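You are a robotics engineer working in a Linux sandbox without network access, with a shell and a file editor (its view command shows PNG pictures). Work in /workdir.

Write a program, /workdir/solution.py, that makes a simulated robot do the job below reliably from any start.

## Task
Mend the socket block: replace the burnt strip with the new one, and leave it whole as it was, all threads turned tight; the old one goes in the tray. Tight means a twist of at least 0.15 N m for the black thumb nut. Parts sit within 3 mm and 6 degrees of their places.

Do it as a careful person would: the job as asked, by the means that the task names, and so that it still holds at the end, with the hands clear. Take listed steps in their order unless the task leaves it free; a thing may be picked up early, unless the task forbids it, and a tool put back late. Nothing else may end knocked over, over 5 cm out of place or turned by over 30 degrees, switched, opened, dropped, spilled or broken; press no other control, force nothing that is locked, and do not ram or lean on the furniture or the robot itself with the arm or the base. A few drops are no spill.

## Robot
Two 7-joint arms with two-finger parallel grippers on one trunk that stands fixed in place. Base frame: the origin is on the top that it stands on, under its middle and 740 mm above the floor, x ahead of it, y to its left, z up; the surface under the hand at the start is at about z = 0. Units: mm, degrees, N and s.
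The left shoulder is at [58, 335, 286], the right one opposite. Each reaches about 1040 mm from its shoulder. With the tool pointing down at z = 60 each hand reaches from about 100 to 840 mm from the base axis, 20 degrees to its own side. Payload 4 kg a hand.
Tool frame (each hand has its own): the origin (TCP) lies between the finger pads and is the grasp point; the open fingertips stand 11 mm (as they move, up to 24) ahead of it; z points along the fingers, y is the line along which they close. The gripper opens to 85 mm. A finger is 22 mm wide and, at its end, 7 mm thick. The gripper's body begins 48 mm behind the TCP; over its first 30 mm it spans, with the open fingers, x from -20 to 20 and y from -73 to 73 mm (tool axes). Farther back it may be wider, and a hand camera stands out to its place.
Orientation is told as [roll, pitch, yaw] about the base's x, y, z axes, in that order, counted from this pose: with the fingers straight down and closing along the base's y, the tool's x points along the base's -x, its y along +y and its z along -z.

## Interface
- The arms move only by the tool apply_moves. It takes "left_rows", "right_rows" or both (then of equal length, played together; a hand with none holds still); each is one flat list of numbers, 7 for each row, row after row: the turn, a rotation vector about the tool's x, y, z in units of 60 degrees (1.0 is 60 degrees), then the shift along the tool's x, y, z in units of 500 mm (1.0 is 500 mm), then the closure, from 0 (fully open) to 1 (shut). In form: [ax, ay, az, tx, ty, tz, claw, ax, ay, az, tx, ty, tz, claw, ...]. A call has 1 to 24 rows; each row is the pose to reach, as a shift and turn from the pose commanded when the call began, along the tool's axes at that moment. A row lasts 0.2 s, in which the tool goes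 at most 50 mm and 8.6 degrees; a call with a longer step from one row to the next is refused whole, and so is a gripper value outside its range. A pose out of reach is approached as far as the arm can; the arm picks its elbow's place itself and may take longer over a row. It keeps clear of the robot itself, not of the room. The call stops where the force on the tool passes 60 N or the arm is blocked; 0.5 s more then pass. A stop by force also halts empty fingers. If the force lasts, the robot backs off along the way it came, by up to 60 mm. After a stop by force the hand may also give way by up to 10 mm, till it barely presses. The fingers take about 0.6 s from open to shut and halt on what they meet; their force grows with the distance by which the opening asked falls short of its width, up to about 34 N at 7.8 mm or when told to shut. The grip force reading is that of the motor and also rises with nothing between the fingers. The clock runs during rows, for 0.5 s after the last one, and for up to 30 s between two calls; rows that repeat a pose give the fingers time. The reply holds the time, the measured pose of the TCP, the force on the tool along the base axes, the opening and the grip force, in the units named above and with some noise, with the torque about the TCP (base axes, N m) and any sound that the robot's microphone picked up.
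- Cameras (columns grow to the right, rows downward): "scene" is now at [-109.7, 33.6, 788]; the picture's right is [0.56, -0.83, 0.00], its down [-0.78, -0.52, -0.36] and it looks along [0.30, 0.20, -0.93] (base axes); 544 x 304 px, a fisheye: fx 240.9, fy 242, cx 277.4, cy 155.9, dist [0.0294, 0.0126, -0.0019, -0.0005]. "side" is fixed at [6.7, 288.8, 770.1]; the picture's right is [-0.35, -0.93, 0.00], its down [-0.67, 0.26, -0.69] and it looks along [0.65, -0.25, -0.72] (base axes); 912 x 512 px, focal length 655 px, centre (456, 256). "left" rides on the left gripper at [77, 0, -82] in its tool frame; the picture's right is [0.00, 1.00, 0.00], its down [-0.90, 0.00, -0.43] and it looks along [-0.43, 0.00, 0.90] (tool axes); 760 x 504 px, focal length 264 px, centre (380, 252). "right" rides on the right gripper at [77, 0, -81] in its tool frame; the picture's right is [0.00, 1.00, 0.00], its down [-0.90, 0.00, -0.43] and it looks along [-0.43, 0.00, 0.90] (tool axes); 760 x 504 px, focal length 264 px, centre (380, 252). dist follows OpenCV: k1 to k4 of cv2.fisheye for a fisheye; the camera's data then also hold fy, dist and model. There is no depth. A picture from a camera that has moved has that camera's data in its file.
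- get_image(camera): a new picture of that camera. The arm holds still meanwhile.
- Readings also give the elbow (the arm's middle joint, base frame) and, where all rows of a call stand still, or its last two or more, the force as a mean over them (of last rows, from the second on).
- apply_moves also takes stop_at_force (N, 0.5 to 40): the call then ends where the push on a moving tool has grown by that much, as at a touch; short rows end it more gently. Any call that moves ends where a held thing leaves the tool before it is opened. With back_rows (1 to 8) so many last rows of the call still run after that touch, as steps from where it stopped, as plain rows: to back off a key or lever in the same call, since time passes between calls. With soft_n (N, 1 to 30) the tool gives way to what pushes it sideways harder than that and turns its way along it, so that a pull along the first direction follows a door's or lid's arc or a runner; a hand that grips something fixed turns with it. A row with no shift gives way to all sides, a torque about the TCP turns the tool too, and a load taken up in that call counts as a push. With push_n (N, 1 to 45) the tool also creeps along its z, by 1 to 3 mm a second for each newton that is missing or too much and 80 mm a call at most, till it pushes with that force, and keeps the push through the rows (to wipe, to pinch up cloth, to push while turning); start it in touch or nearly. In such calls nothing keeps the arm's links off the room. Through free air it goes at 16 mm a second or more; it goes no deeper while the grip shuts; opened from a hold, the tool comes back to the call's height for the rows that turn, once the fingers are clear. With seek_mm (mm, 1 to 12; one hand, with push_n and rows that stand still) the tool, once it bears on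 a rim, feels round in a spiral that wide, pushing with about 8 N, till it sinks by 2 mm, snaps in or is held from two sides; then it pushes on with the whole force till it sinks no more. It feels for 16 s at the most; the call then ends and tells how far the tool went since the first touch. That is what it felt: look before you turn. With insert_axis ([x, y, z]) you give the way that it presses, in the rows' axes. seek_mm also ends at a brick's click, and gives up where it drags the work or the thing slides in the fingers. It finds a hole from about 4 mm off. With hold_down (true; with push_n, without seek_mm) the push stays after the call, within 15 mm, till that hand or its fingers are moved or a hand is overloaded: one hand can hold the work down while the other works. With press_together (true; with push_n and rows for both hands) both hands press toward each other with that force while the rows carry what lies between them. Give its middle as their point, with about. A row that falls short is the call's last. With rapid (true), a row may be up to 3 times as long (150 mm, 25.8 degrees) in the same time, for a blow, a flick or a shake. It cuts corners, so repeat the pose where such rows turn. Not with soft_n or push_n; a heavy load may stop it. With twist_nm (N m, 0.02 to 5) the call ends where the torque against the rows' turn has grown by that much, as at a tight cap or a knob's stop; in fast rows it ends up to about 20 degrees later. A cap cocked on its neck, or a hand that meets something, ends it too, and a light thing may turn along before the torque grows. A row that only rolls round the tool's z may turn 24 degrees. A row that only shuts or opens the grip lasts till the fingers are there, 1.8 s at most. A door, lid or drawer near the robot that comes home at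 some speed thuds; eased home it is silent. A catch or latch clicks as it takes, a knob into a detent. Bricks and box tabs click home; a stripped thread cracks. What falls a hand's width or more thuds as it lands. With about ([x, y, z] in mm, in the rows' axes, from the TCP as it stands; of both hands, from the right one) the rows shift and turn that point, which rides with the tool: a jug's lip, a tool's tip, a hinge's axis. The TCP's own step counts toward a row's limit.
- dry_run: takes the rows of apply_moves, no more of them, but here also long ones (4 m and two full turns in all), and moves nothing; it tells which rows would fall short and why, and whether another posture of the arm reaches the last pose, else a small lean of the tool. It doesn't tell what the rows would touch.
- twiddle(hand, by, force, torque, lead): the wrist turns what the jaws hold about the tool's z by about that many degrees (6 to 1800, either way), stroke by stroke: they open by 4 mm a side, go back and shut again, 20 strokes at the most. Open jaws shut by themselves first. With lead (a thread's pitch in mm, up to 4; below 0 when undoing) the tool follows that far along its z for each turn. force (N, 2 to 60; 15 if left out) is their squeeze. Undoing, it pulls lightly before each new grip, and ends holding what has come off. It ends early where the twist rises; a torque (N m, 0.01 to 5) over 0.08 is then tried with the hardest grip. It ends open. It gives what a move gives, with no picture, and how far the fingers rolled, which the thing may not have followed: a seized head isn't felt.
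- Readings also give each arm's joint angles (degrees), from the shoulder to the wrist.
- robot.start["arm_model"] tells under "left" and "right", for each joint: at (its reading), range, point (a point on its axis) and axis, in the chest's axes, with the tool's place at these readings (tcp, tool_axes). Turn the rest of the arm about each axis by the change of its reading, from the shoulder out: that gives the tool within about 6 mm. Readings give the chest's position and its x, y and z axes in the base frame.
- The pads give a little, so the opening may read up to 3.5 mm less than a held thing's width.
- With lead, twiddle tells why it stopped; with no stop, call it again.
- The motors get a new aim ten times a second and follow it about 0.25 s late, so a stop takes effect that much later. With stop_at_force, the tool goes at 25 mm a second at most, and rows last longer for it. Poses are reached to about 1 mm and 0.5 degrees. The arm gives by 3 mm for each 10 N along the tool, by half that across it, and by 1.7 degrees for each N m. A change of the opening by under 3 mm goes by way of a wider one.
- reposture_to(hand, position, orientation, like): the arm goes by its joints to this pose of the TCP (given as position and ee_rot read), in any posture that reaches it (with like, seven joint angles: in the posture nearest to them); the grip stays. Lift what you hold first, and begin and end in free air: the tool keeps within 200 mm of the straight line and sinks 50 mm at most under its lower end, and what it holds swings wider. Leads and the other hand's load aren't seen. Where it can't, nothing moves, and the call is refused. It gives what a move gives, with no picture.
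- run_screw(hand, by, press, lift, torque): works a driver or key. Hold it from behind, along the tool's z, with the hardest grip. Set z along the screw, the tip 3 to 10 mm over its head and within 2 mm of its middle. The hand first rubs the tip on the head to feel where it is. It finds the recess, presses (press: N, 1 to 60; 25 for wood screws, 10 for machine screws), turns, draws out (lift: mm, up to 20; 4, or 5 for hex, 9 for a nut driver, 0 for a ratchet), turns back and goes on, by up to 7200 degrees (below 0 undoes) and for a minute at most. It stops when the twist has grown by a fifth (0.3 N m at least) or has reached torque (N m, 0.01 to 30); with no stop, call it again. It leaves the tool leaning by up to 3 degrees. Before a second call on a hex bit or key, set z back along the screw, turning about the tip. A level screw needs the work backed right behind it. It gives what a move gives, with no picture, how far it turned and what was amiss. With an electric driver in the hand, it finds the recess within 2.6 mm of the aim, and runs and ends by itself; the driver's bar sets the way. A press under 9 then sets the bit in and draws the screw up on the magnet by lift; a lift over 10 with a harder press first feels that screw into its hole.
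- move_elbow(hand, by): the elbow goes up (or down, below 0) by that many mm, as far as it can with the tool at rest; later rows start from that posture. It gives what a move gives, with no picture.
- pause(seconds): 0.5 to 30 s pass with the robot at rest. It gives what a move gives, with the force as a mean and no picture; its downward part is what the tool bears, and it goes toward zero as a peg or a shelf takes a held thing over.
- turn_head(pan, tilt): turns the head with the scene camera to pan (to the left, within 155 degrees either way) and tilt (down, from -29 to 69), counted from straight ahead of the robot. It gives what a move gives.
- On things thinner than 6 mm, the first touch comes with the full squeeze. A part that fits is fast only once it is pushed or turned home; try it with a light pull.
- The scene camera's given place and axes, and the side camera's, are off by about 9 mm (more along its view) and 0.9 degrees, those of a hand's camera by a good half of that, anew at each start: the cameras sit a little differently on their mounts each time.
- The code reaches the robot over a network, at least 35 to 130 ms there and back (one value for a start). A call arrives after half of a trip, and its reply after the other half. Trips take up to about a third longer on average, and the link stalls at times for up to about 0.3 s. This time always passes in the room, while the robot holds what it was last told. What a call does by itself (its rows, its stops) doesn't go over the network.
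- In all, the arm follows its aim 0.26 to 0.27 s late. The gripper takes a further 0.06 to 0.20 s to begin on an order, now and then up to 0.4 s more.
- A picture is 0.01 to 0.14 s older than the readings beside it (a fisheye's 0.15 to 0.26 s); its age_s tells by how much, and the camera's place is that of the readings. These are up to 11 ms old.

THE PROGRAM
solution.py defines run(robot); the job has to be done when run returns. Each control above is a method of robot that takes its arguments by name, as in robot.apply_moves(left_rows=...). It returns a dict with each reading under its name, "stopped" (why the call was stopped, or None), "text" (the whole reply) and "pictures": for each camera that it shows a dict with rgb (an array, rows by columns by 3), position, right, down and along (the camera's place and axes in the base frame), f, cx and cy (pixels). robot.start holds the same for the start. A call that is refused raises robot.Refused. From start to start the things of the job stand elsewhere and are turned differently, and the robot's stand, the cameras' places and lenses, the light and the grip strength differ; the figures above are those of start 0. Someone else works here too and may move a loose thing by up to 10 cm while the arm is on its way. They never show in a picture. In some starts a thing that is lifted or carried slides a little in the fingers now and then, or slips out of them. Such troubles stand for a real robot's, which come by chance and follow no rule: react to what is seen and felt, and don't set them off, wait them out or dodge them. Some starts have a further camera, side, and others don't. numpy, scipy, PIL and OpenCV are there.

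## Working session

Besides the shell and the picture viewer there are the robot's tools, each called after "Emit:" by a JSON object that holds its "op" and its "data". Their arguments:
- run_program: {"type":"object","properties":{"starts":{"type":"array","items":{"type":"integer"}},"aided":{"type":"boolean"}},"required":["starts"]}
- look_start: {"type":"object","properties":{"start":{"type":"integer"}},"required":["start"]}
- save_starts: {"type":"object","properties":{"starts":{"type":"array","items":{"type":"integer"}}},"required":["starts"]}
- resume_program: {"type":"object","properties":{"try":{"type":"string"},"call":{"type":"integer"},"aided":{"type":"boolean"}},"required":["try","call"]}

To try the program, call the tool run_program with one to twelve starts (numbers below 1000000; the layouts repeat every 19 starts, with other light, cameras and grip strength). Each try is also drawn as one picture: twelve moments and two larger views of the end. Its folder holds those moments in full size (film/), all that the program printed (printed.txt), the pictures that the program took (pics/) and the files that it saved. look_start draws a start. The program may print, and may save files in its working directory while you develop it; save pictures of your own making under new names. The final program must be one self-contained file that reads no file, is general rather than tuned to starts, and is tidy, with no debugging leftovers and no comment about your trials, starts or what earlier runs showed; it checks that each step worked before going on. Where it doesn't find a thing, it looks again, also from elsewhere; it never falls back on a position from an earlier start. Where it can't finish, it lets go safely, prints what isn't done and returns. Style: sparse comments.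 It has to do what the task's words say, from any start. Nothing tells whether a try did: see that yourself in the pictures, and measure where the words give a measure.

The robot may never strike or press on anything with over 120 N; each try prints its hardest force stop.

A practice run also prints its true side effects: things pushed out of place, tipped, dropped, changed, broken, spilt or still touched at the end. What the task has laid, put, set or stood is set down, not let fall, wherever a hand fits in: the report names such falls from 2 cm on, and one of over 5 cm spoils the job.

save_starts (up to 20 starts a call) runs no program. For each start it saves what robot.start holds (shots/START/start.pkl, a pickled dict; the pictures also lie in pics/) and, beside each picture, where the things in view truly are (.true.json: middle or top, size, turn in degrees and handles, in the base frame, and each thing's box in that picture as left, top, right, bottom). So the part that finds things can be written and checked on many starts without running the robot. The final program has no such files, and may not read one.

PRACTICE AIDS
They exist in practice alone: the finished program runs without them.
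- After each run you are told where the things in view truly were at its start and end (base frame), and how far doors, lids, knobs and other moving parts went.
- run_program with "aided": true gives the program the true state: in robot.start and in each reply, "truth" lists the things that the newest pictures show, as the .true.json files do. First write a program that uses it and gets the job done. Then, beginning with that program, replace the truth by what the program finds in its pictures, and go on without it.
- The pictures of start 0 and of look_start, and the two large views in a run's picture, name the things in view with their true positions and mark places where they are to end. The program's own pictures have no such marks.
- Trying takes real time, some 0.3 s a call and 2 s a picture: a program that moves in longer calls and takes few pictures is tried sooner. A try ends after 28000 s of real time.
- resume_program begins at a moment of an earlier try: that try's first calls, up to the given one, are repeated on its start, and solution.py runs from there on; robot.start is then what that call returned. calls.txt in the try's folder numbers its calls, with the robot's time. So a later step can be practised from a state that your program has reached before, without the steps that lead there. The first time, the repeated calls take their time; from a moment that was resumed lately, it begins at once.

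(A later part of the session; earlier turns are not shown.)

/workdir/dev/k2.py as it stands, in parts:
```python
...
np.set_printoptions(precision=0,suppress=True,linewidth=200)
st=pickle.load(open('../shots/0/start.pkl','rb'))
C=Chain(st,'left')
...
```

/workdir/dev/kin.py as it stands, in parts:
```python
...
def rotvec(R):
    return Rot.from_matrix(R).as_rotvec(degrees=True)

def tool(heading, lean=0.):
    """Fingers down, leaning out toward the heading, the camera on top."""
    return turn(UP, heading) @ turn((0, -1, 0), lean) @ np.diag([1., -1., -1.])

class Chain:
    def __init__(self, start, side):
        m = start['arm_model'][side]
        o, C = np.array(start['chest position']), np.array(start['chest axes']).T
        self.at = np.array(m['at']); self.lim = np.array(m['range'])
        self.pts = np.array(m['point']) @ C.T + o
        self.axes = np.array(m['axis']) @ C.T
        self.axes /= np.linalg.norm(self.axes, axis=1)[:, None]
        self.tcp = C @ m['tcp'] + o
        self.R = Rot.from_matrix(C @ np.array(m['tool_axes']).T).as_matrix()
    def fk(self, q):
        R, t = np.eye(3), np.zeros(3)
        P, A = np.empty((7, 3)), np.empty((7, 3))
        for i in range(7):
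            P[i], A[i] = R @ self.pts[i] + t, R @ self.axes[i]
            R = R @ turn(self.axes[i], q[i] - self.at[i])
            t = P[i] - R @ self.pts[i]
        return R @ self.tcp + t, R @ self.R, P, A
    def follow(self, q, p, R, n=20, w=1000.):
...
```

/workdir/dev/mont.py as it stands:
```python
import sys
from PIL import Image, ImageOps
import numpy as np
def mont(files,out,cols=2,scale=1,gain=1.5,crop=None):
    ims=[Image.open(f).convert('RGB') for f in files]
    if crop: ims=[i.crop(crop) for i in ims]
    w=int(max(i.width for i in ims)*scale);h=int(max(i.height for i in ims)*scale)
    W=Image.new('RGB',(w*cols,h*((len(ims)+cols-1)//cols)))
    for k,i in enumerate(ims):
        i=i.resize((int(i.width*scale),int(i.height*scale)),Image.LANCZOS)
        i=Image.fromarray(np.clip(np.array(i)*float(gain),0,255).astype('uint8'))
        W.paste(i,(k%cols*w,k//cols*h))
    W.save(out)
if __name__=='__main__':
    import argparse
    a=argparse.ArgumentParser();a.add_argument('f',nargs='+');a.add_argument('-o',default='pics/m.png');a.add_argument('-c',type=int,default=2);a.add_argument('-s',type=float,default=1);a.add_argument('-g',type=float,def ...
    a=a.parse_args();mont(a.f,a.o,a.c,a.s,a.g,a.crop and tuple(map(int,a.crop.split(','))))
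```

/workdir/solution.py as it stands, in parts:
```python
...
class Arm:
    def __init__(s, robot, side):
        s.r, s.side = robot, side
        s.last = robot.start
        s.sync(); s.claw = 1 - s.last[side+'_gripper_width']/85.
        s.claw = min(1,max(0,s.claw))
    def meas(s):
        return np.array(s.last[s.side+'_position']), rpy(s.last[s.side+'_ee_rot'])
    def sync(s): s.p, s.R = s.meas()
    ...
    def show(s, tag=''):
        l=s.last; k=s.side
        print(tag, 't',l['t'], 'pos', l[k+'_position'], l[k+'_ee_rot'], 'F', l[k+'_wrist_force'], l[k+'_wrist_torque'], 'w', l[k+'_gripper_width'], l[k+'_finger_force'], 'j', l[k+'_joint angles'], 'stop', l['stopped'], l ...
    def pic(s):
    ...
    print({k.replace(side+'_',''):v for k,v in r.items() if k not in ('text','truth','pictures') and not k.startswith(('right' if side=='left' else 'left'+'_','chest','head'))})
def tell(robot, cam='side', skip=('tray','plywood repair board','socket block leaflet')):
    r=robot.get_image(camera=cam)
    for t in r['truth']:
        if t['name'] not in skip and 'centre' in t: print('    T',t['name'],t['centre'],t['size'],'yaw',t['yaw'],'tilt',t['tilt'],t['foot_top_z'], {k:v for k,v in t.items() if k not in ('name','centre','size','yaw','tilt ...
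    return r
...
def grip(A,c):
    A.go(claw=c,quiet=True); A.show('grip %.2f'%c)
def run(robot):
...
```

```bash
cd /workdir; cat > dev/lib1.py <<'E'

import cv2, time
np.set_printoptions(precision=1, suppress=True, linewidth=220)
def rpy(r): return Rot.from_euler('xyz', r, degrees=True).as_matrix() @ np.diag([-1., 1., -1.])
def to_rpy(R): return Rot.from_matrix(R @ np.diag([-1., 1., -1.])).as_euler('xyz', degrees=True)
def spin(v): return Rot.from_rotvec(v, degrees=True).as_matrix()
def between(a, b, step=45., astep=8.):
    rv = rotvec(b[1] @ a[1].T)
    n = max(1, int(np.ceil(max(np.linalg.norm(b[0] - a[0]) / step, np.linalg.norm(rv) / astep))))
    return [(a[0] + (b[0] - a[0]) * k / n, spin(rv * k / n) @ a[1]) for k in range(1, n + 1)]
def seed(C,p,R):
    sh=C.pts[1]; w=p-R[:,2]*309.5
    az=np.degrees(np.arctan2(w[1]-sh[1],w[0]-sh[0]))
    sg=np.array([1,1,1,1,1,1,1.])
    q=np.array([az*np.sign(C.axes[0][2]),50,0,60,0,60,0.])
    ok=False
    for a in between(C.fk(q)[:2],(p,R),30,8): q,ok=C.follow(q,*a)
    return q,ok
class Arm:
    def __init__(s, robot, side):
        s.r, s.side = robot, side
        s.C = Chain(robot.start, side) if 'arm_model' in robot.start else None
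        s.read(robot.start); s.sync()
        s.claw = 1. if s.last[side+'_finger_force']>10 else float(np.clip(1 - s.width/85., 0, 1))
    def read(s, r):
        s.last=r; k=s.side
        s.p=np.array(r[k+'_position']); s.R=rpy(r[k+'_ee_rot']); s.q=np.array(r[k+'_joint angles']); s.width=r[k+'_gripper_width']
        s.force=np.array(r.get(k+'_mean force', r[k+'_wrist_force'])); s.torque=np.array(r[k+'_wrist_torque'])
        return r
    def sync(s): s.aim=(s.p.copy(), s.R.copy())
    def play(s, way, claws=None, **kw):
        claws=[s.claw]*len(way) if claws is None else list(claws)
        while way:
            part, way, cl, claws = way[:24], way[24:], claws[:24], claws[24:]
            p0,R0=s.aim
            rows=[float(v) for (p,R),c in zip(part,cl) for v in (*rotvec(R0.T@R)/60, *R0.T@(p-p0)/500, c)]
            s.read(s.r.apply_moves(**{s.side+'_rows': rows}, **kw)); s.aim=part[-1]; s.claw=cl[-1]
            if s.last['stopped']: s.sync(); break
        return s.last['stopped']
    def go(s, p=None, R=None, claw=None, step=45, astep=8, hold=0, tag='go', **kw):
        p=s.aim[0] if p is None else np.array(p,float); R=s.aim[1] if R is None else R
        if claw is not None: s.claw=claw
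        w=between(s.aim,(p,R),step,astep)
        r=s.play(w+[w[-1]]*hold,**kw)
        if tag: s.show('%s %s'%(tag,p))
        return r
    def by(s,d,**kw): return s.go(s.aim[0]+np.array(d,float),**kw)
    def exact(s,p,R,tol=.4,**kw):
        p=np.array(p,float); s.go(p,R,tag='',**kw)
        for k in range(3):
            if np.linalg.norm(s.p-p)<tol: break
            s.go(s.aim[0]+p-s.p, R@s.R.T@s.aim[1],tag='')
        s.show('exact%d %s'%(k,p))
    def grip(s,c): s.go(claw=c,tag='grip %.2f'%c)
    def posture(s,p,R):
        p=np.array(p,float); q,ok=seed(s.C,p,R)
        r=s.read(s.r.reposture_to(hand=s.side,position=[float(v) for v in p],orientation=[float(v) for v in to_rpy(R)],like=[float(v) for v in q])); s.aim=(p,R)
        s.show('posture %s %s %s'%(p,q,ok))
    def show(s, tag=''):
        l=s.last; k=s.side
        print(tag,'| t',l['t'],'pos',s.p,'dR',rotvec(s.R@s.aim[1].T),'F',s.force,'M' if k+'_mean force' in l else '',l[k+'_wrist_torque'],'w',s.width,l[k+'_finger_force'],'j',np.round(s.q).astype(int),(l['stopped'] or '')[:70], *[f'{a}={b}' for a,b in l.items() if 'sound' in a or 'heard' in a or 'note' in a])
    def pic(s): return s.r.get_image(camera=s.side)
def tell(robot, cam='left', skip=('tray','plywood repair board','socket block leaflet'), only=None):
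    r=robot.get_image(camera=cam)
    for t in r['truth']:
        if t['name'] not in skip and 'centre' in t and (only is None or only in t['name']): print('    T',t['name'],t['centre'],t['size'],'yaw',t['yaw'],'tilt',t['tilt'],t['foot_top_z'])
    return r
def nutpose(c,h,lean,z):
    R=tool(h,lean); return np.array([c[0],c[1],z])-R[:,2]*20,R
def stroke(A,c,h0,h1,lean,z,rise,astep,**kw):
    n=int(np.ceil(abs(h1-h0)/astep))
    return [nutpose(c,h0+(h1-h0)*k/n,lean,z+rise*k/n) for k in range(1,n+1)]
E
cat > dev/e5.py <<'E'
def run(robot):
    L,R = Arm(robot,'left'),Arm(robot,'right')
    R.go([330,-280,430])
    c=np.array([786.,70]); az=-20; lean=20; z=51
    L.claw=0.55
    L.posture(*nutpose(c,az,lean,110)); L.pic()
    L.exact(*nutpose(c,az,lean,z),step=20); L.pic()
    L.play(stroke(L,c,az,az-55,lean,z,0,8)); L.show('start'); print(nutpose(c,az-55,lean,z)[0])
    for k in range(24):
        zz=z+min(k*110/360,6.5)
        astep=8.4 if k<3 else 14
        L.grip(1)
        w=stroke(L,c,az-55,az+55,lean,zz,110/360,astep)
        L.play(w+[w[-1]]*2,rapid=astep>8.5); L.show('stroke %d %s'%(k,w[-1][0]))
        if k in (0,3,10) or k>17: tell(robot,only='nut')
        if k>16:
            L.by([0,0,3],hold=3,tag='pull')
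            if L.force[2]>-1.5: break
            L.by([0,0,-3])
        L.grip(0.55)
        w=stroke(L,c,az+55,az-55,lean,zz+110/360,0,18)
        L.play(w+[w[-1]],rapid=True); L.show('back %s'%w[-1][0])
    L.by([-10,0,40]); tell(robot,only='nut')
E
cat dev/kin.py dev/lib1.py dev/e5.py > solution.py
```

```text
(no output)
```

Emit:
{"op": "run_program", "data": {"starts": [0], "aided": true}}

```text
start 0: the program ran to its end; ended at 191 s after 99 calls; force stops 0; side effects: xb nut0 is still touched; picture: runs/006_start0/film.png
truly, at the start (base frame, mm): new strip middle [973.0, -22.0, 18.0], turned 95.0 degrees; orange block cover middle [655.0, 70.0, 30.0], turned 180.0 degrees; white outlet middle [725.0, 70.0, 43.0], turned 180.0 degrees; white outlet middle [655.0, 70.0, 43.0], turned 180.0 degrees; white outlet middle [585.0, 70.0, 43.0], turned 180.0 degrees; black thumb nut middle [786.0, 70.0, 49.0], turned -180.0 degrees; black thumb nut middle [524.0, 70.0, 49.0], turned -180.0 degrees; tray top [372.0, -68.0, 14.0], turned 0.0 degrees; tray middle [372.0, -68.0, 21.0], turned -180.0 degrees; grey socket block base middle [630.0, 92.0, 32.0], turned 180.0 degrees; plywood repair board middle [655.0, 10.0, 8.0], turned -180.0 degrees; socket block leaflet middle [739.0, -283.0, 133.0], turned -171.0 degrees
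truly, at the end (base frame, mm): new strip middle [973.0, -22.0, 18.0], turned 95.0 degrees; orange block cover middle [654.0, 69.0, 30.0], turned -180.0 degrees; white outlet middle [724.0, 69.0, 43.0], turned -180.0 degrees; white outlet middle [654.0, 69.0, 43.0], turned -180.0 degrees; white outlet middle [584.0, 69.0, 43.0], turned -180.0 degrees; black thumb nut middle [774.0, 67.0, 100.0], turned -105.0 degrees; black thumb nut middle [523.0, 69.0, 49.0], turned -180.0 degrees; tray top [372.0, -68.0, 14.0], turned 0.0 degrees; grey socket block base middle [629.0, 91.0, 32.0], turned -180.0 degrees; plywood repair board middle [655.0, 10.0, 8.0], turned 180.0 degrees; socket block leaflet middle [739.0, -283.0, 133.0], turned -171.0 degrees; tray middle [372.0, -68.0, 21.0], turned 180.0 degrees
8  65.2  75.8] dR [-0.3  0.1 -0.1] F [ 0.2  0.1 -0.7] M [0.0, -0.04, 0.02] w 38.5 0.0 j [ 36  75  49  27 -31  74 -54] 
back [784.2  76.6  75.3] | t 173.0 pos [784.4  76.1  75.1] dR [-0.  -0.2  0.1] F [-1.1  0.1 -0.6]  [0.0, -0.02, 0.02] w 38.5 0.0 j [  5  77 -44  25  26  73  56] 
grip 1.00 [784.2  76.6  75.3] | t 174.4 pos [784.   76.2  75. ] dR [ 0.1 -0.3  0.1] F [ 0.4  0.7 -0.1] M [0.01, -0.06, 0.02] w 24.8 33.5 j [  5  76 -44  25  26  73  56] 
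stroke 18 [780.4  66.1  75.6] | t 177.4 pos [780.1  65.5  75.2] dR [-0.1  0.  -0.1] F [-0.3  0.9  1.3] M [-0.01, 0.03, 0.05] w 23.6 34.1 j [ 37  76  57  28 -39  75 -52] 
    T black thumb nut [785.0, 69.0, 55.0] [26.0, 26.0, 15.0] yaw 146.0 tilt 0 [48.0, 63.0]
    T black thumb nut [523.0, 69.0, 49.0] [26.0, 26.0, 15.0] yaw -180.0 tilt 0 [42.0, 57.0]
pull [780.4  66.1  78.6] | t 179.0 pos [781.3  66.4  75.5] dR [-0.3 -0.1 -0.2] F [-0.3  0.1 -3.1] M [-0.1, -0.13, 0.0] w 23.6 33.4 j [ 37  76  56  28 -39  75 -51] 
go [780.4  66.1  75.6] | t 179.8 pos [781.8  65.9  75.2] dR [-0.4 -0.1 -0.2] F [-3.5  0.3 -0.5]  [-0.17, -0.08, -0.03] w 23.6 34.1 j [ 37  76  56  28 -39  75 -51] 
grip 0.55 [780.4  66.1  75.6] | t 181.0 pos [781.2  66.8  74.3] dR [ 0.1  0.2 -0.2] F [-0.5 -0.1  0.2] M [0.0, 0.01, -0.02] w 37.9 0.1 j [ 37  76  57  27 -39  76 -52] 
back [784.2  76.6  75.6] | t 183.9 pos [784.4  75.7  74.5] dR [ 0.  -0.1  0. ] F [ 0.7 -0.8 -0.1]  [-0.01, 0.02, 0.0] w 37.9 0.0 j [  6  76 -37  25  19  73  58] 
grip 1.00 [784.2  76.6  75.6] | t 185.1 pos [784.7  76.   75. ] dR [ 0.  -0.1  0. ] F [ 0.6  0.3 -0. ] M [-0.02, -0.04, -0.01] w 26.0 33.9 j [  6  76 -37  25  19  73  58] 
stroke 19 [780.4  66.1  75.9] | t 188.2 pos [779.9  64.9  75.5] dR [ 0.  -0.2 -0.1] F [0.4 0.7 0.2] M [0.0, -0.01, -0.05] w 26.0 33.9 j [ 37  75  49  28 -31  74 -53] 
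    T black thumb nut [786.0, 69.0, 56.0] [26.0, 26.0, 15.0] yaw -105.0 tilt 0 [48.0, 64.0]
    T black thumb nut [524.0, 69.0, 49.0] [26.0, 26.0, 15.0] yaw -180.0 tilt 0 [42.0, 57.0]
pull [780.4  66.1  78.9] | t 190.0 pos [780.2  64.8  78.5] dR [ 0.  -0.2 -0.1] F [ 0.   0.1 -0.3] M [0.01, 0.04, -0.04] w 26.0 34.3 j [ 36  75  49  28 -31  74 -53] 
go [770.4  66.1 118.9] | t 190.8 pos [767.3  62.8 117. ] dR [ 0.1 -0.2 -0.1] F [-0.3  0.3 -1.1]  [-0.03, -0.02, -0.04] w 26.0 33.9 j [ 38  71  49  30 -30  76 -53] 
    T black thumb nut [774.0, 67.0, 100.0] [26.0, 26.0, 15.0] yaw -105.0 tilt 2 [92.0, 108.0]
    T black thumb nut [523.0, 69.0, 49.0] [26.0, 26.0, 15.0] yaw -180.0 tilt 0 [42.0, 57.0]
```

```bash
cd /workdir; cat runs/006_start0/printed.txt | cut -c1-230 | sed -n '1,24p'
```

```text
go [ 330. -280.  430.] | t 1.8 pos [ 332.5 -278.8  427.8] dR [ 0.1 -0.1  0. ] F [ 1.1 -0.5  0.2]  [-0.01, 0.0, -0.01] w 85.1 0.1 j [-12  -5 -19  88  -2  96 172] 
posture [779.6  72.3 128.8] [19.6 58.   0.1 48.5 -0.3 53.5  0.6] True | t 10.3 pos [779.4  72.5 128.7] dR [ 0.1 -0.   0.1] F [ 0.3 -0.6  0.8]  [0.01, -0.01, -0.01] w 85.2 0.0 j [20 58  1 49 -1 53  1] 
exact2 [779.6  72.3  69.8] | t 14.5 pos [780.   73.1  70.6] dR [ 0.  -0.   0.2] F [-0.7  0.2  0.5]  [-0.03, 0.0, 0.0] w 37.9 0.0 j [20 62  0 52 -1 47  1] 
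start | t 16.8 pos [783.3  77.2  69. ] dR [-0.  -0.2 -0.1] F [ 0.  -0.4  0.3]  [-0.04, 0.01, 0.0] w 37.9 0.1 j [  8  74 -21  27   2  71  62] 
[784.2  76.6  69.8]
grip 1.00 [784.2  76.6  69.8] | t 17.8 pos [784.4  76.6  70.2] dR [-0.1 -0.3  0. ] F [-0.1  0.4  1.2] M [-0.01, -0.07, 0.03] w 25.3 33.5 j [  8  74 -21  26   2  71  62] 
stroke 0 [780.4  66.1  70.1] | t 21.6 pos [780.3  65.6  70.6] dR [ 0.   0.1 -0.1] F [ 0.5  0.8 -1.1] M [0.0, 0.04, 0.01] w 24.1 34.2 j [ 31  73  22  27  -4  72 -60] 
    T black thumb nut [785.0, 69.0, 50.0] [26.0, 26.0, 15.0] yaw -77.0 tilt 0 [42.0, 57.0]
    T black thumb nut [523.0, 70.0, 49.0] [26.0, 26.0, 15.0] yaw 180.0 tilt 0 [42.0, 57.0]
grip 0.55 [780.4  66.1  70.1] | t 22.8 pos [781.2  66.2  71.6] dR [-0.1  0.1 -0.2] F [-0.3 -0.1 -0.4] M [-0.04, 0.0, 0.0] w 38.2 0.0 j [ 31  73  22  26  -4  72 -60] 
back [784.2  76.6  70.1] | t 26.0 pos [784.6  76.2  71.4] dR [ 0.  -0.2 -0.1] F [0.6 0.1 1.5]  [-0.03, 0.04, 0.02] w 38.1 0.1 j [  6  76 -39  25  21  73  58] 
grip 1.00 [784.2  76.6  70.1] | t 27.2 pos [784.4  76.3  71.1] dR [ 0.  -0.1 -0.2] F [-0.6 -0.   0.1] M [0.03, 0.02, 0.03] w 25.9 33.6 j [  6  76 -39  25  21  73  58] 
stroke 1 [780.4  66.1  70.4] | t 31.1 pos [779.7  66.   71.3] dR [ 0.1 -0.1 -0. ] F [-1.7  0.8  2.6] M [0.0, 0.0, 0.0] w 25.9 33.7 j [ 28  72   4  27  14  72 -65] 
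grip 0.55 [780.4  66.1  70.4] | t 32.1 pos [780.   66.1  70.6] dR [ 0.1 -0.1 -0. ] F [-0.1 -0.1  0.5] M [0.01, -0.02, -0.02] w 38.9 0.1 j [ 28  72   4  27  14  71 -65] 
back [784.2  76.6  70.4] | t 35.2 pos [784.3  76.6  69.7] dR [ 0.  -0.1  0. ] F [-0.1  0.3  1. ]  [-0.03, 0.02, 0.01] w 38.9 0.0 j [  5  78 -48  25  30  74  55] 
grip 1.00 [784.2  76.6  70.4] | t 36.4 pos [784.2  76.3  70.2] dR [ 0.  -0.1  0. ] F [-0.5 -0.2  0.1] M [-0.02, -0.04, 0.02] w 23.9 34.0 j [  4  78 -48  25  30  73  55] 
stroke 2 [780.4  66.1  70.7] | t 40.2 pos [780.2  66.6  70.6] dR [0.1 0.2 0.2] F [-0.2  0.6  0.1] M [-0.01, -0.02, 0.05] w 23.9 34.2 j [ 26  73  -8  26  26  73 -68] 
grip 0.55 [780.4  66.1  70.7] | t 41.3 pos [780.3  66.6  70.7] dR [0.1 0.2 0.2] F [-0.   0.1 -0.3] M [0.01, -0.01, -0.02] w 37.9 0.1 j [ 26  73  -8  26  26  73 -68] 
back [784.2  76.6  70.7] | t 44.5 pos [783.4  76.1  70.5] dR [ 0.  -0.1 -0.2] F [-0.7 -0.1  0.2]  [0.03, 0.0, 0.01] w 37.9 0.1 j [  4  78 -52  25  34  74  54] 
grip 1.00 [784.2  76.6  70.7] | t 45.5 pos [783.5  76.6  71. ] dR [ 0.  -0.1 -0.2] F [0.2 0.3 0.1] M [-0.01, -0.04, 0.01] w 26.3 33.4 j [  4  78 -52  25  34  74  54] 
stroke 3 [780.4  66.1  71. ] | t 48.6 pos [780.   65.7  71.1] dR [-0.3  0.  -0.1] F [-0.1 -0.1  0.1] M [-0.02, -0.06, 0.01] w 26.3 33.5 j [ 36  75  50  28 -32  73 -53] 
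    T black thumb nut [785.0, 69.0, 51.0] [26.0, 26.0, 15.0] yaw -103.0 tilt 0 [43.0, 58.0]
    T black thumb nut [523.0, 69.0, 49.0] [26.0, 26.0, 15.0] yaw -180.0 tilt 0 [42.0, 57.0]
grip 0.55 [780.4  66.1  71. ] | t 49.9 pos [780.1  66.   71.3] dR [ 0.1  0.3 -0.1] F [-0.1 -0.2 -0.3] M [-0.02, 0.01, 0.01] w 38.8 0.0 j [ 36  76  50  27 -32  74 -53] 
```

```bash
cd /workdir; tail -2 runs/006_start0/calls.txt; python3 - <<'E'
import pickle
st=pickle.load(open('shots/0/start.pkl','rb'))
open('dev/model.py','w').write('MODEL='+repr({k:st[k] for k in ('arm_model','chest position','chest axes')})+'\n')
E
sed -i "s/s.C = Chain(robot.start, side) if 'arm_model' in robot.start else None/s.C = Chain(robot.start if 'arm_model' in robot.start else MODEL, side)/" dev/lib1.py
cat > dev/e6.py <<'E'
def run(robot):
    L,R = Arm(robot,'left'),Arm(robot,'right')
    L.go(*nutpose((700,290),0,20,90)); L.go(*nutpose((700,290),0,20,16)); L.by([0,0,-15],stop_at_force=3,step=5); L.grip(.55); L.by([0,0,80]); L.pic()
    c=np.array([523.5,69.5]); az=-30; lean=0; z=48.5
    L.posture(*nutpose(c,az-160,lean,100))
    L.exact(*nutpose(c,az-160,lean,z),step=20); L.pic()
    for k in range(9):
        zz=z+min(k*320/360,6.5)
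        L.grip(1)
        w=stroke(L,c,az-160,az+160,lean,zz,0,23)
        L.play(w+[w[-1]]*2); L.show('stroke %d %s'%(k,w[-1][0]))
        L.by([0,0,320/360],tag='')
        if k>5:
            L.by([0,0,3],hold=3,tag='pull')
            if L.force[2]>-1.5: break
            L.by([0,0,-3])
        L.grip(0.55)
        w=stroke(L,c,az+160,az-160,lean,zz+320/360,0,23)
        L.play(w); L.show('back %s'%w[-1][0])
    L.by([0,0,40]); tell(robot,only='nut')
    L.go(*nutpose((600,290),0,0,90)); L.go(*nutpose((600,290),0,0,16)); L.by([0,0,-15],stop_at_force=3,step=5); L.grip(.55); L.by([0,0,80]); L.pic()
    L.posture([654.5,69.5,120],tool(0,0)); L.claw=0.1
    L.exact([654.5,69.5,47],tool(0,0),step=20); L.pic(); L.grip(1); L.pic()
    for k in range(4): L.by([0,0,5],step=2.5,hold=2)
    L.by([0,0,50],step=10,hold=3); tell(robot); robot.get_image(camera='side')
    L.go([654.5,210,120]); L.go([654.5,210,40]); L.by([0,0,-20],stop_at_force=3,step=5); L.grip(0); L.by([0,0,90]); L.pic()
    L.go([655,70,130]); tell(robot); L.go([600,70,80]); L.pic(); L.go([520,70,80]); L.pic(); L.go([700,70,80],tool(0,15)); L.pic()
    L.go([655,70,90],tool(-90,0)); L.pic()
E
cat dev/kin.py dev/model.py dev/lib1.py dev/e6.py > solution.py
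```

```text
98 190.8 s apply_moves
99 191.0 s get_image
```

Emit:
{"op": "resume_program", "data": {"try": "006_start0", "call": 99, "aided": true}}

```text
start 0: the program ran to its end; ended at 343 s after 85 calls; force stops 0; side effects: none; picture: runs/007_start0/film.png
truly, at the start (base frame, mm): new strip middle [973.0, -22.0, 18.0], turned 95.0 degrees; orange block cover middle [655.0, 70.0, 30.0], turned 180.0 degrees; white outlet middle [725.0, 70.0, 43.0], turned 180.0 degrees; white outlet middle [655.0, 70.0, 43.0], turned 180.0 degrees; white outlet middle [585.0, 70.0, 43.0], turned 180.0 degrees; black thumb nut middle [786.0, 70.0, 49.0], turned -180.0 degrees; black thumb nut middle [524.0, 70.0, 49.0], turned -180.0 degrees; tray top [372.0, -68.0, 14.0], turned 0.0 degrees; tray middle [372.0, -68.0, 21.0], turned -180.0 degrees; grey socket block base middle [630.0, 92.0, 32.0], turned 180.0 degrees; plywood repair board middle [655.0, 10.0, 8.0], turned -180.0 degrees; socket block leaflet middle [739.0, -283.0, 133.0], turned -171.0 degrees
truly, at the end (base frame, mm): blue contact strip middle [654.0, 56.0, 26.0], turned 180.0 degrees; new strip middle [973.0, -22.0, 18.0], turned 95.0 degrees; orange block cover middle [654.0, 209.0, 12.0], turned -180.0 degrees; white outlet middle [725.0, 70.0, 43.0], turned 180.0 degrees; white outlet middle [655.0, 70.0, 43.0], turned 180.0 degrees; white outlet middle [585.0, 70.0, 43.0], turned 180.0 degrees; black thumb nut middle [700.0, 292.0, 8.0], turned -155.0 degrees; black thumb nut middle [600.0, 290.0, 8.0], turned 113.0 degrees; burnt strip middle [654.0, 84.0, 26.0], turned -180.0 degrees; tray top [372.0, -68.0, 14.0], turned 0.0 degrees; grey socket block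 base middle [630.0, 91.0, 32.0], turned 180.0 degrees; plywood repair board middle [655.0, 10.0, 8.0], turned -180.0 degrees; tray middle [372.0, -68.0, 21.0], turned -180.0 degrees; socket block leaflet middle [739.0, -283.0, 133.0], turned -171.0 degrees
 ] | t 329.0 pos [655.9 210.5 123.7] dR [-0.1 -0.2 -0.1] F [-0.9  0.3 -0.4]  [-0.04, -0.04, -0.01] w 58.1 33.7 j [14 49  5 64 -4 66 -8] 
go [654.5 210.   40. ] | t 330.2 pos [655.1 210.6  39.1] dR [0.1 0.  0. ] F [-0.9 -0.2 -1.5]  [-0.02, -0.04, 0.0] w 58.1 33.6 j [14 56  5 68 -5 56 -8] 
go [654.5 210.   20. ] | t 331.7 pos [655.7 209.4  29. ] dR [0. 0. 0.] F [-0.5  0.4  0.5]  [-0.03, -0.16, 0.0] w 58.1 33.8 j [14 56  5 69 -5 55 -8] stopped in row 4 (left hand): the force on the tool changed by as much
grip 0.00 [655.7 209.4  29. ] | t 332.9 pos [655.7 209.4  29. ] dR [0. 0. 0.] F [ 0.1 -0.1  0.1] M [-0.01, 0.0, -0.02] w 85.1 0.2 j [14 56  5 69 -5 55 -8] 
go [655.7 209.4 119. ] | t 333.9 pos [653.7 209.1 119.4] dR [0.1 0.2 0. ] F [-1.   1.2 -0.6]  [0.0, 0.0, 0.03] w 85.1 0.0 j [14 50  5 65 -4 66 -9] 
go [655.  70. 130.] | t 335.5 pos [653.9  70.3 131.7] dR [ 0.3  0.3 -0. ] F [ 0.   0.4 -0.4]  [0.0, -0.03, 0.01] w 85.1 0.0 j [ 26  55   5  50  -4  75 -21] 
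    T blue contact strip [654.0, 56.0, 26.0] [200.0, 12.0, 15.0] yaw 180.0 tilt 0 [18.0, 33.0]
    T new strip [973.0, -22.0, 18.0] [200.0, 12.0, 15.0] yaw 95.0 tilt 0 [10.0, 25.0]
    T orange block cover [654.0, 209.0, 12.0] [300.0, 58.0, 24.0] yaw -180.0 tilt 0 [0.0, 24.0]
    T white outlet [725.0, 70.0, 43.0] [50.0, 46.0, 18.0] yaw 180.0 tilt 0 [34.0, 52.0]
    T white outlet [655.0, 70.0, 43.0] [50.0, 46.0, 18.0] yaw 180.0 tilt 0 [34.0, 52.0]
    T white outlet [585.0, 70.0, 43.0] [50.0, 46.0, 18.0] yaw 180.0 tilt 0 [34.0, 52.0]
    T black thumb nut [700.0, 292.0, 8.0] [26.0, 26.0, 15.0] yaw -155.0 tilt 0 [0.0, 15.0]
    T black thumb nut [600.0, 290.0, 8.0] [26.0, 26.0, 15.0] yaw 113.0 tilt 0 [0.0, 15.0]
    T burnt strip [654.0, 84.0, 26.0] [200.0, 12.0, 15.0] yaw -180.0 tilt 0 [18.0, 33.0]
    T grey socket block base [630.0, 91.0, 32.0] [350.0, 101.0, 45.0] yaw 180.0 tilt 0 [9.0, 54.0]
go [600.  70.  80.] | t 336.6 pos [599.6  69.6  80.8] dR [-0.   0.1  0. ] F [-0.5 -0.4  0.2]  [-0.02, -0.02, 0.0] w 85.1 0.0 j [ 28  51   5  69  -4  60 -23] 
go [520.  70.  80.] | t 337.8 pos [518.4  69.7  80.3] dR [0. 0. 0.] F [ 0.1 -0.3 -0.8]  [-0.03, -0.01, 0.03] w 85.1 0.0 j [ 32  43   5  87  -4  50 -26] 
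go [700.  70.  80.] | t 339.5 pos [694.5  70.3  77.8] dR [-0.1  0.3 -0. ] F [-0.1  0.5 -0.7]  [0.0, 0.0, -0.02] w 85.1 0.1 j [ 29  54   8  66  -1  47 -24] 
go [655.  70.  90.] | t 342.6 pos [654.4  70.1  91.3] dR [ 0.2  0.2 -0.1] F [1.  0.3 0.4]  [0.0, 0.01, -0.02] w 85.1 0.1 j [ 17  59 -17  52  15  71  59]
```

```bash
cd /workdir; cat runs/007_start0/printed.txt | cut -c1-200 | sed -n '1,14p;32,60p'; ls runs/007_start0/pics/*.png
```

```text
go [693.2 290.  108.8] | t 193.1 pos [697.1 291.8 107.2] dR [0.1 0.3 0. ] F [-0.1 -0.4 -0.3]  [-0.03, 0.0, 0.0] w 24.5 34.3 j [ 16  44  20  86 -23  34  14] 
go [693.2 290.   34.8] | t 194.1 pos [694.8 292.5  33. ] dR [-0.   0.4  0. ] F [0.4 1.  0.7]  [-0.01, 0.02, 0.02] w 24.5 33.7 j [ 13  50  16  89 -26  24  17] 
go [693.2 290.   19.8] | t 195.4 pos [695.1 291.3  27.4] dR [0. 0. 0.] F [-0.9  0.1 -0.1]  [-0.03, 0.0, 0.01] w 24.5 33.7 j [ 13  51  15  88 -26  24  17] stopped in row 3 (left hand): the force on the
grip 0.55 [695.1 291.3  27.4] | t 196.6 pos [694.7 292.3  27.7] dR [0. 0. 0.] F [-0.2  0.1 -0.1] M [0.01, -0.02, -0.02] w 38.5 0.0 j [ 13  51  15  89 -26  24  17] 
go [695.1 291.3 107.4] | t 197.7 pos [692.9 292.6 109.4] dR [0. 0. 0.] F [ 0.  -0.3 -1. ]  [0.04, 0.0, 0.0] w 38.5 0.0 j [ 15  43  20  86 -22  34  13] 
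posture [523.5  69.5 120. ] [  7.4  47.1 -40.   83.   32.3  61.7 136.2] True | t 204.8 pos [523.3  68.8 119.6] dR [ 0.1  0.3 -0.1] F [-0.1 -0.7 -0.2]  [-0.03, 0.0, -0.01] w 38.5 0.0 j [  7  47 -40  83
exact2 [523.5  69.5  68.5] | t 208.5 pos [524.2  69.8  68.8] dR [ 0.1  0.2 -0.1] F [0.6 0.4 1. ]  [-0.01, 0.02, -0.01] w 38.5 0.1 j [  8  51 -38  86  35  56 134] 
grip 1.00 [525.1  69.4  68.7] | t 209.8 pos [524.1  69.7  68.8] dR [ 0.1  0.2 -0.1] F [-0.1 -0.   0. ] M [-0.01, 0.02, -0.01] w 25.6 33.8 j [  8  51 -38  86  35  56 134] 
stroke 0 [523.5  69.5  68.5] | t 215.5 pos [523.6  69.6  69.8] dR [-0.1  0.   0.1] F [0.9 0.8 2.5] M [-0.02, 0.01, 0.01] w 25.6 33.8 j [  60   57   60   88  -52   66 -120] 
grip 0.55 [523.5  69.5  69.4] | t 218.2 pos [523.   69.   69.8] dR [-0.2  0.1 -0. ] F [0.6 0.4 0.3] M [-0.01, 0.02, 0.0] w 38.7 0.1 j [  61   57   60   88  -52   66 -120] 
back [523.5  69.5  69.4] | t 223.3 pos [523.8  68.5  70.4] dR [-0.3 -0.1 -0.1] F [0.1 0.  0.3]  [0.0, 0.02, -0.03] w 38.7 0.0 j [ -2  62 -64  85  58  69 119] 
grip 1.00 [523.5  69.5  69.4] | t 224.3 pos [524.   69.   70.3] dR [ 0.1 -0.   0. ] F [0.3 1.2 1.4] M [0.04, -0.03, 0.01] w 23.8 33.6 j [ -2  62 -64  85  58  70 119] 
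stroke 1 [523.5  69.5  69.4] | t 229.7 pos [523.6  69.2  70.9] dR [-0.2 -0.3  0.2] F [-0.1  0.8  3.6] M [0.0, 0.13, -0.03] w 23.8 34.6 j [  63   61   68   88  -58   71 -116] 
grip 0.55 [523.5  69.5  70.3] | t 232.0 pos [523.   68.2  69.8] dR [0.2 0.1 0.1] F [0.9 0.8 0.9] M [0.0, 0.01, 0.02] w 37.9 0.1 j [  64   61   67   88  -58   71 -117] 
grip 1.00 [523.5  69.5  73.8] | t 292.9 pos [523.2  70.1  73.8] dR [ 0.1 -0.2  0. ] F [ 0.   0.4 -0.1] M [0.07, -0.03, 0.05] w 24.6 33.7 j [ -2  62 -64  85  58  69 119] 
stroke 6 [523.5  69.5  73.8] | t 298.3 pos [523.   69.5  74.4] dR [-0.  -0.1 -0.1] F [-0.1  0.3  0.7] M [0.01, -0.06, 0.0] w 24.1 34.0 j [  63   60   66   88  -57   71 -117] 
pull [523.5  69.5  77.7] | t 300.6 pos [522.8  69.8  77.5] dR [-0.1 -0.2 -0.2] F [ 0.2 -0.1 -0.1] M [0.0, -0.03, 0.04] w 24.1 33.9 j [  63   59   67   88  -57   71 -117] 
go [523.5  69.5 117.7] | t 301.4 pos [522.1  69.  117.8] dR [-0.1 -0.2 -0.2] F [ 0.4  0.4 -0.2]  [0.02, -0.04, 0.03] w 24.1 33.8 j [  64   56   68   86  -53   74 -119] 
    T black thumb nut [700.0, 292.0, 8.0] [26.0, 26.0, 15.0] yaw -155.0 tilt 0 [0.0, 15.0]
    T black thumb nut [522.0, 69.0, 99.0] [26.0, 26.0, 15.0] yaw -117.0 tilt 0 [91.0, 106.0]
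go [600. 290. 110.] | t 305.6 pos [601.7 288.5 109.6] dR [-0.2 -0.2 -0.1] F [ 0.1  0.9 -0.5]  [-0.02, 0.06, 0.02] w 24.1 34.0 j [ 25  46  38  83 -30  61  19] 
go [600. 290.  36.] | t 306.6 pos [600.9 290.3  34.2] dR [-0.2 -0.2 -0. ] F [-0.2  0.3  0.1]  [0.02, -0.01, 0.05] w 24.1 34.0 j [ 24  52  35  87 -35  52  23] 
go [600. 290.  21.] | t 308.0 pos [600.3 289.8  26.4] dR [0. 0. 0.] F [-0.7 -0.1 -0.1]  [0.01, 0.03, 0.0] w 24.1 33.8 j [ 23  53  34  87 -36  51  23] stopped in row 3 (left hand): the force on the too
grip 0.55 [600.3 289.8  26.4] | t 309.2 pos [600.4 289.8  26.3] dR [-0.  -0.1 -0. ] F [-0.   0.3 -0.1] M [0.03, -0.01, 0.02] w 38.0 0.1 j [ 23  53  34  87 -36  51  23] 
go [600.3 289.8 106.4] | t 310.3 pos [599.8 288.7 106.9] dR [ 0.1 -0.1  0. ] F [-0.3  0.  -0.4]  [0.02, 0.03, 0.01] w 38.0 0.1 j [ 25  46  37  84 -30  60  19] 
posture [654.5  69.5 120. ] [ 25.6  55.8   5.5  51.3  -4.8  73.  -21.1] True | t 313.3 pos [654.9  68.6 120.4] dR [-0.1  0.  -0. ] F [0.9 0.5 0.5]  [0.02, 0.0, 0.04] w 38.0 0.0 j [ 26  56   6  51  -5 
exact2 [654.5  69.5  47. ] | t 317.2 pos [655.3  69.4  46.5] dR [-0.1 -0.1  0. ] F [ 0.2 -0.3 -0.2]  [0.01, -0.02, -0.03] w 77.3 0.0 j [ 26  61   6  55  -6  64 -20] 
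grip 1.00 [655.   69.4  46.7] | t 319.1 pos [655.1  69.4  46.8] dR [-0.  -0.2 -0.1] F [-0.  -0.2  0.2] M [0.06, -0.1, 0.01] w 58.1 33.6 j [ 26  60   6  55  -6  64 -21] 
go [655.   69.4  51.7] | t 320.6 pos [656.2  69.9  50.2] dR [-0.1 -0.2  0. ] F [-0.1 -0.1 -0.7] M [0.0, -0.02, -0.04] w 58.1 33.4 j [ 26  60   6  55  -6  65 -20] 
go [655.   69.4  56.7] | t 322.1 pos [655.8  69.9  56.3] dR [-0.1 -0.1  0. ] F [ 0.1 -0.1 -0.7] M [0.0, -0.01, 0.01] w 58.1 33.7 j [ 26  60   6  55  -5  66 -20] 
go [655.   69.4  61.7] | t 323.5 pos [656.9  69.3  62. ] dR [-0.1 -0.1  0. ] F [-0.3 -0.3 -0.5] M [0.0, 0.01, 0.01] w 58.1 33.4 j [ 26  60   6  54  -5  66 -21] 
go [655.   69.4  66.7] | t 325.0 pos [655.2  69.6  66.3] dR [-0.1 -0.2  0. ] F [ 0.2 -0.  -0.6] M [0.02, 0.01, 0.03] w 58.1 33.4 j [ 26  59   6  54  -5  67 -21] 
go [655.   69.4 116.7] | t 327.2 pos [655.2  69.4 116.1] dR [-0.1 -0.1  0. ] F [-0.1 -0.3 -0.8] M [0.01, 0.0, -0.03] w 58.1 33.3 j [ 26  56   6  51  -5  73 -21] 
    T blue contact strip [654.0, 56.0, 26.0] [200.0, 12.0, 15.0] yaw 180.0 tilt 0 [18.0, 33.0]
    T new strip [973.0, -22.0, 18.0] [200.0, 12.0, 15.0] yaw 95.0 tilt 0 [10.0, 25.0]
    T orange block cover [654.0, 69.0, 99.0] [300.0, 58.0, 24.0] yaw 180.0 tilt 0 [87.0, 112.0]
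    T white outlet [725.0, 70.0, 43.0] [50.0, 46.0, 18.0] yaw 180.0 tilt 0 [34.0, 52.0]
    T white outlet [655.0, 70.0, 43.0] [50.0, 46.0, 18.0] yaw 180.0 tilt 0 [34.0, 52.0]
    T white outlet [585.0, 70.0, 43.0] [50.0, 46.0, 18.0] yaw 180.0 tilt 0 [34.0, 52.0]
    T black thumb nut [700.0, 292.0, 8.0] [26.0, 26.0, 15.0] yaw -155.0 tilt 0 [0.0, 15.0]
    T black thumb nut [600.0, 290.0, 8.0] [26.0, 26.0, 15.0] yaw 113.0 tilt 0 [0.0, 15.0]
    T burnt strip [654.0, 84.0, 26.0] [200.0, 12.0, 15.0] yaw -180.0 tilt 0 [18.0, 33.0]
    T grey socket block base [630.0, 91.0, 32.0] [350.0, 101.0, 45.0] yaw 180.0 tilt 0 [9.0, 54.0]
runs/007_start0/pics/125_left.png
runs/007_start0/pics/131_left.png
runs/007_start0/pics/138_left.png
runs/007_start0/pics/180_left.png
runs/007_start0/pics/187_left.png
runs/007_start0/pics/193_left.png
runs/007_start0/pics/195_left.png
runs/007_start0/pics/202_left.png
runs/007_start0/pics/203_side.png
runs/007_start0/pics/209_left.png
runs/007_start0/pics/211_left.png
runs/007_start0/pics/213_left.png
runs/007_start0/pics/215_left.png
runs/007_start0/pics/218_left.png
runs/007_start0/pics/220_left.png
```

```bash
cd /workdir; python3 dev/mont.py runs/007_start0/pics/{202,209,211,213,218,220}_left.png; cat runs/007_start0/calls.txt | sed -n '176,186p'
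```

```text
176 335.6 s get_image
177 336.6 s apply_moves
178 336.7 s get_image
179 337.8 s apply_moves
180 337.9 s get_image
181 339.5 s apply_moves
182 339.6 s get_image
183 342.6 s apply_moves
184 342.8 s get_image
```

View /workdir/pics/m.png

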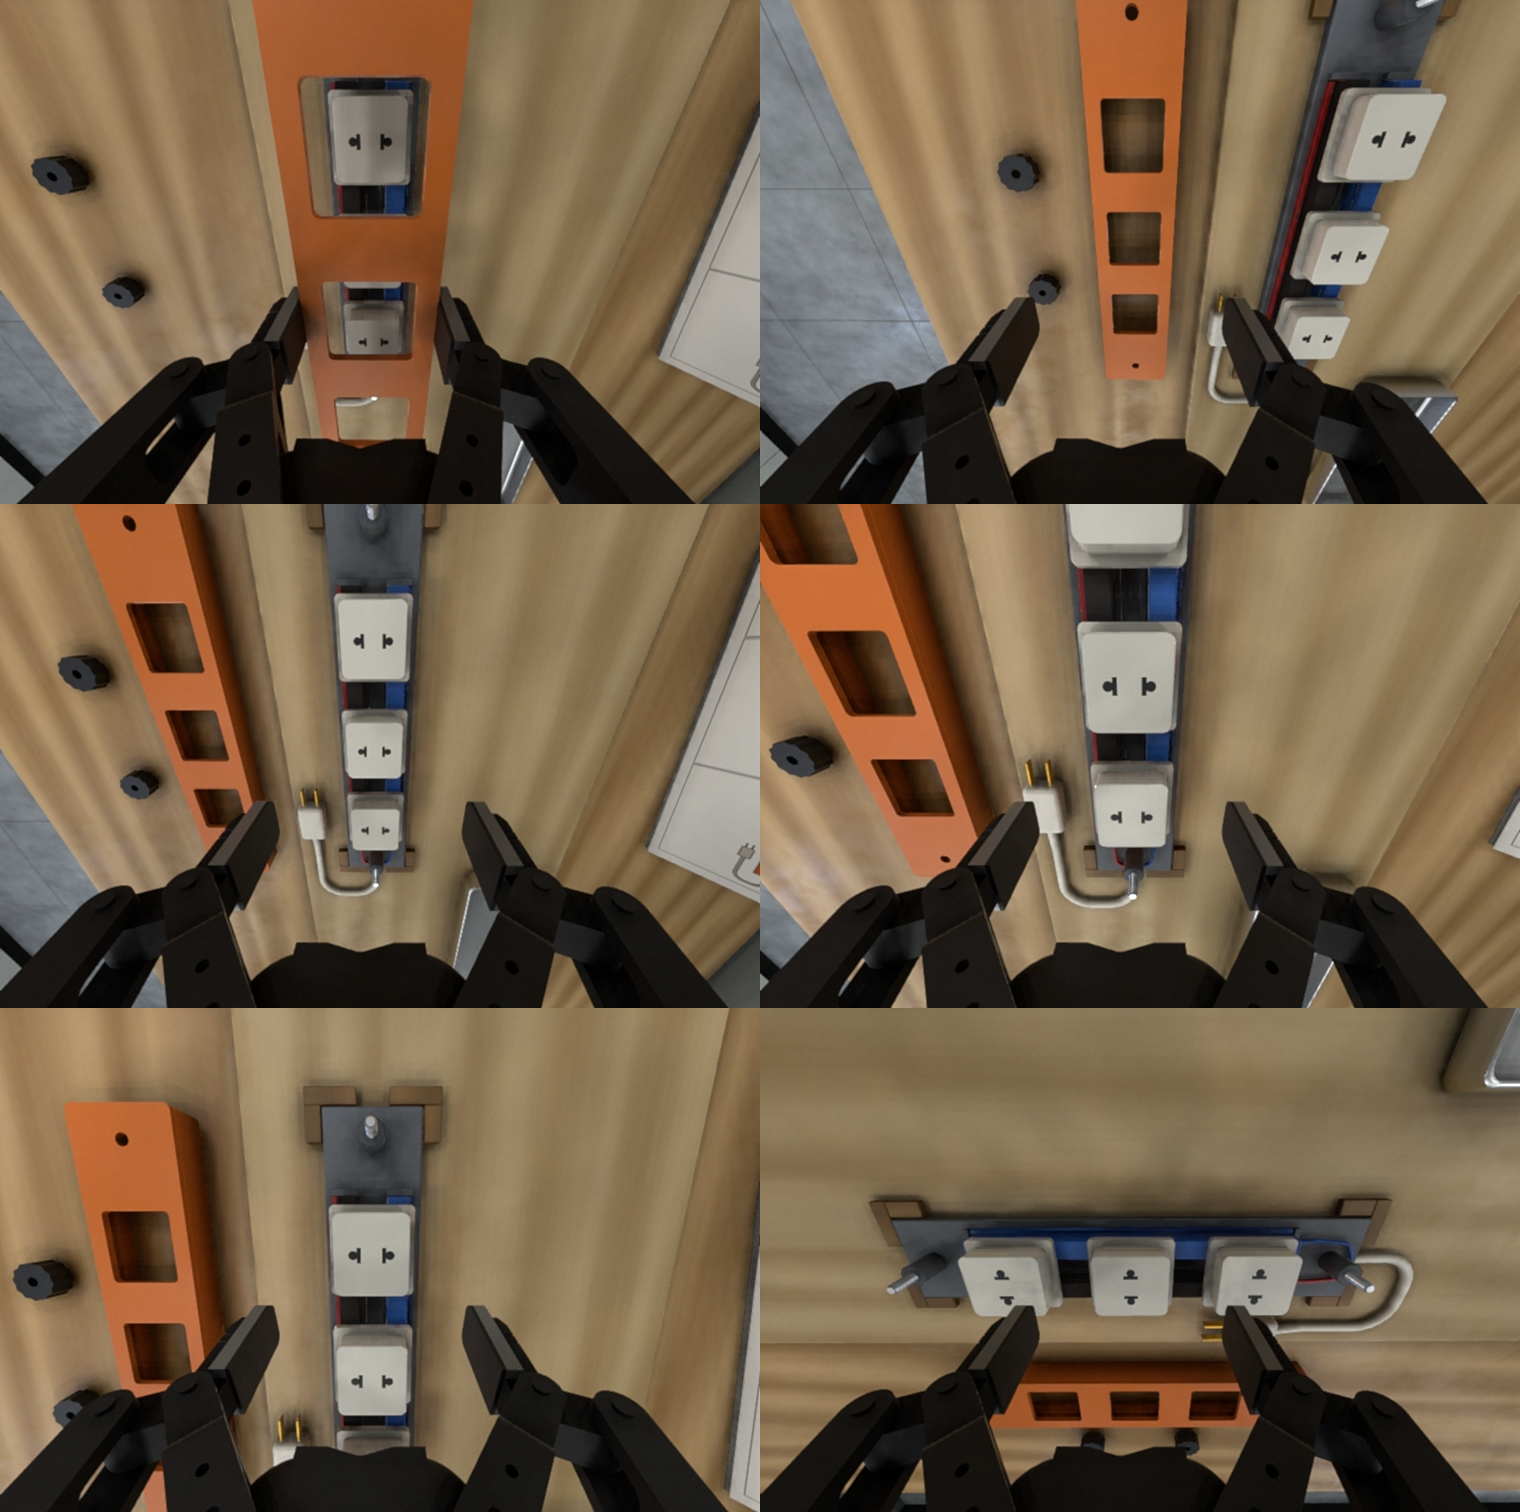

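```bash
cd /workdir; cat > dev/e7.py <<'E'
def run(robot):
    L,R = Arm(robot,'left'),Arm(robot,'right')
    spots=[(430,200),(430,270),(510,290)]
    for x,sp in zip((585,655,725),spots):
        lean=12 if x>700 else 0
        L.go(*nutpose((x,69.7),0,lean,80),claw=.3)
        L.exact(*nutpose((x,69.7),0,lean,46.5 if lean else 45),step=20); L.grip(1); L.pic()
        for k in range(3): L.by([0,0,4],step=2,hold=2)
        L.by([0,0,40],step=10,hold=3); tell(robot,only='outlet')
        if x==585:
            R.posture([470,-60,75],tool(60,60)); R.pic(); R.posture([330,-280,430],tool(180,0))
        L.go(*nutpose(sp,0,lean,90)); L.go(*nutpose(sp,0,lean,25)); L.by([0,0,-20],stop_at_force=3,step=5); L.grip(.3); L.by([0,0,80]); tell(robot,only='outlet')
    L.go([655,70,130],tool(0,0),claw=0); tell(robot); L.go([600,70,60]); L.pic(); L.go([520,70,75]); L.pic(); L.go([700,70,70],tool(0,20)); L.pic()
    L.go([655,70,60],tool(-90,0)); L.pic();L.go([655,70,60],tool(90,0)); L.pic()
E
cat dev/kin.py dev/model.py dev/lib1.py dev/e7.py > solution.py
```

```text
(no output)
```

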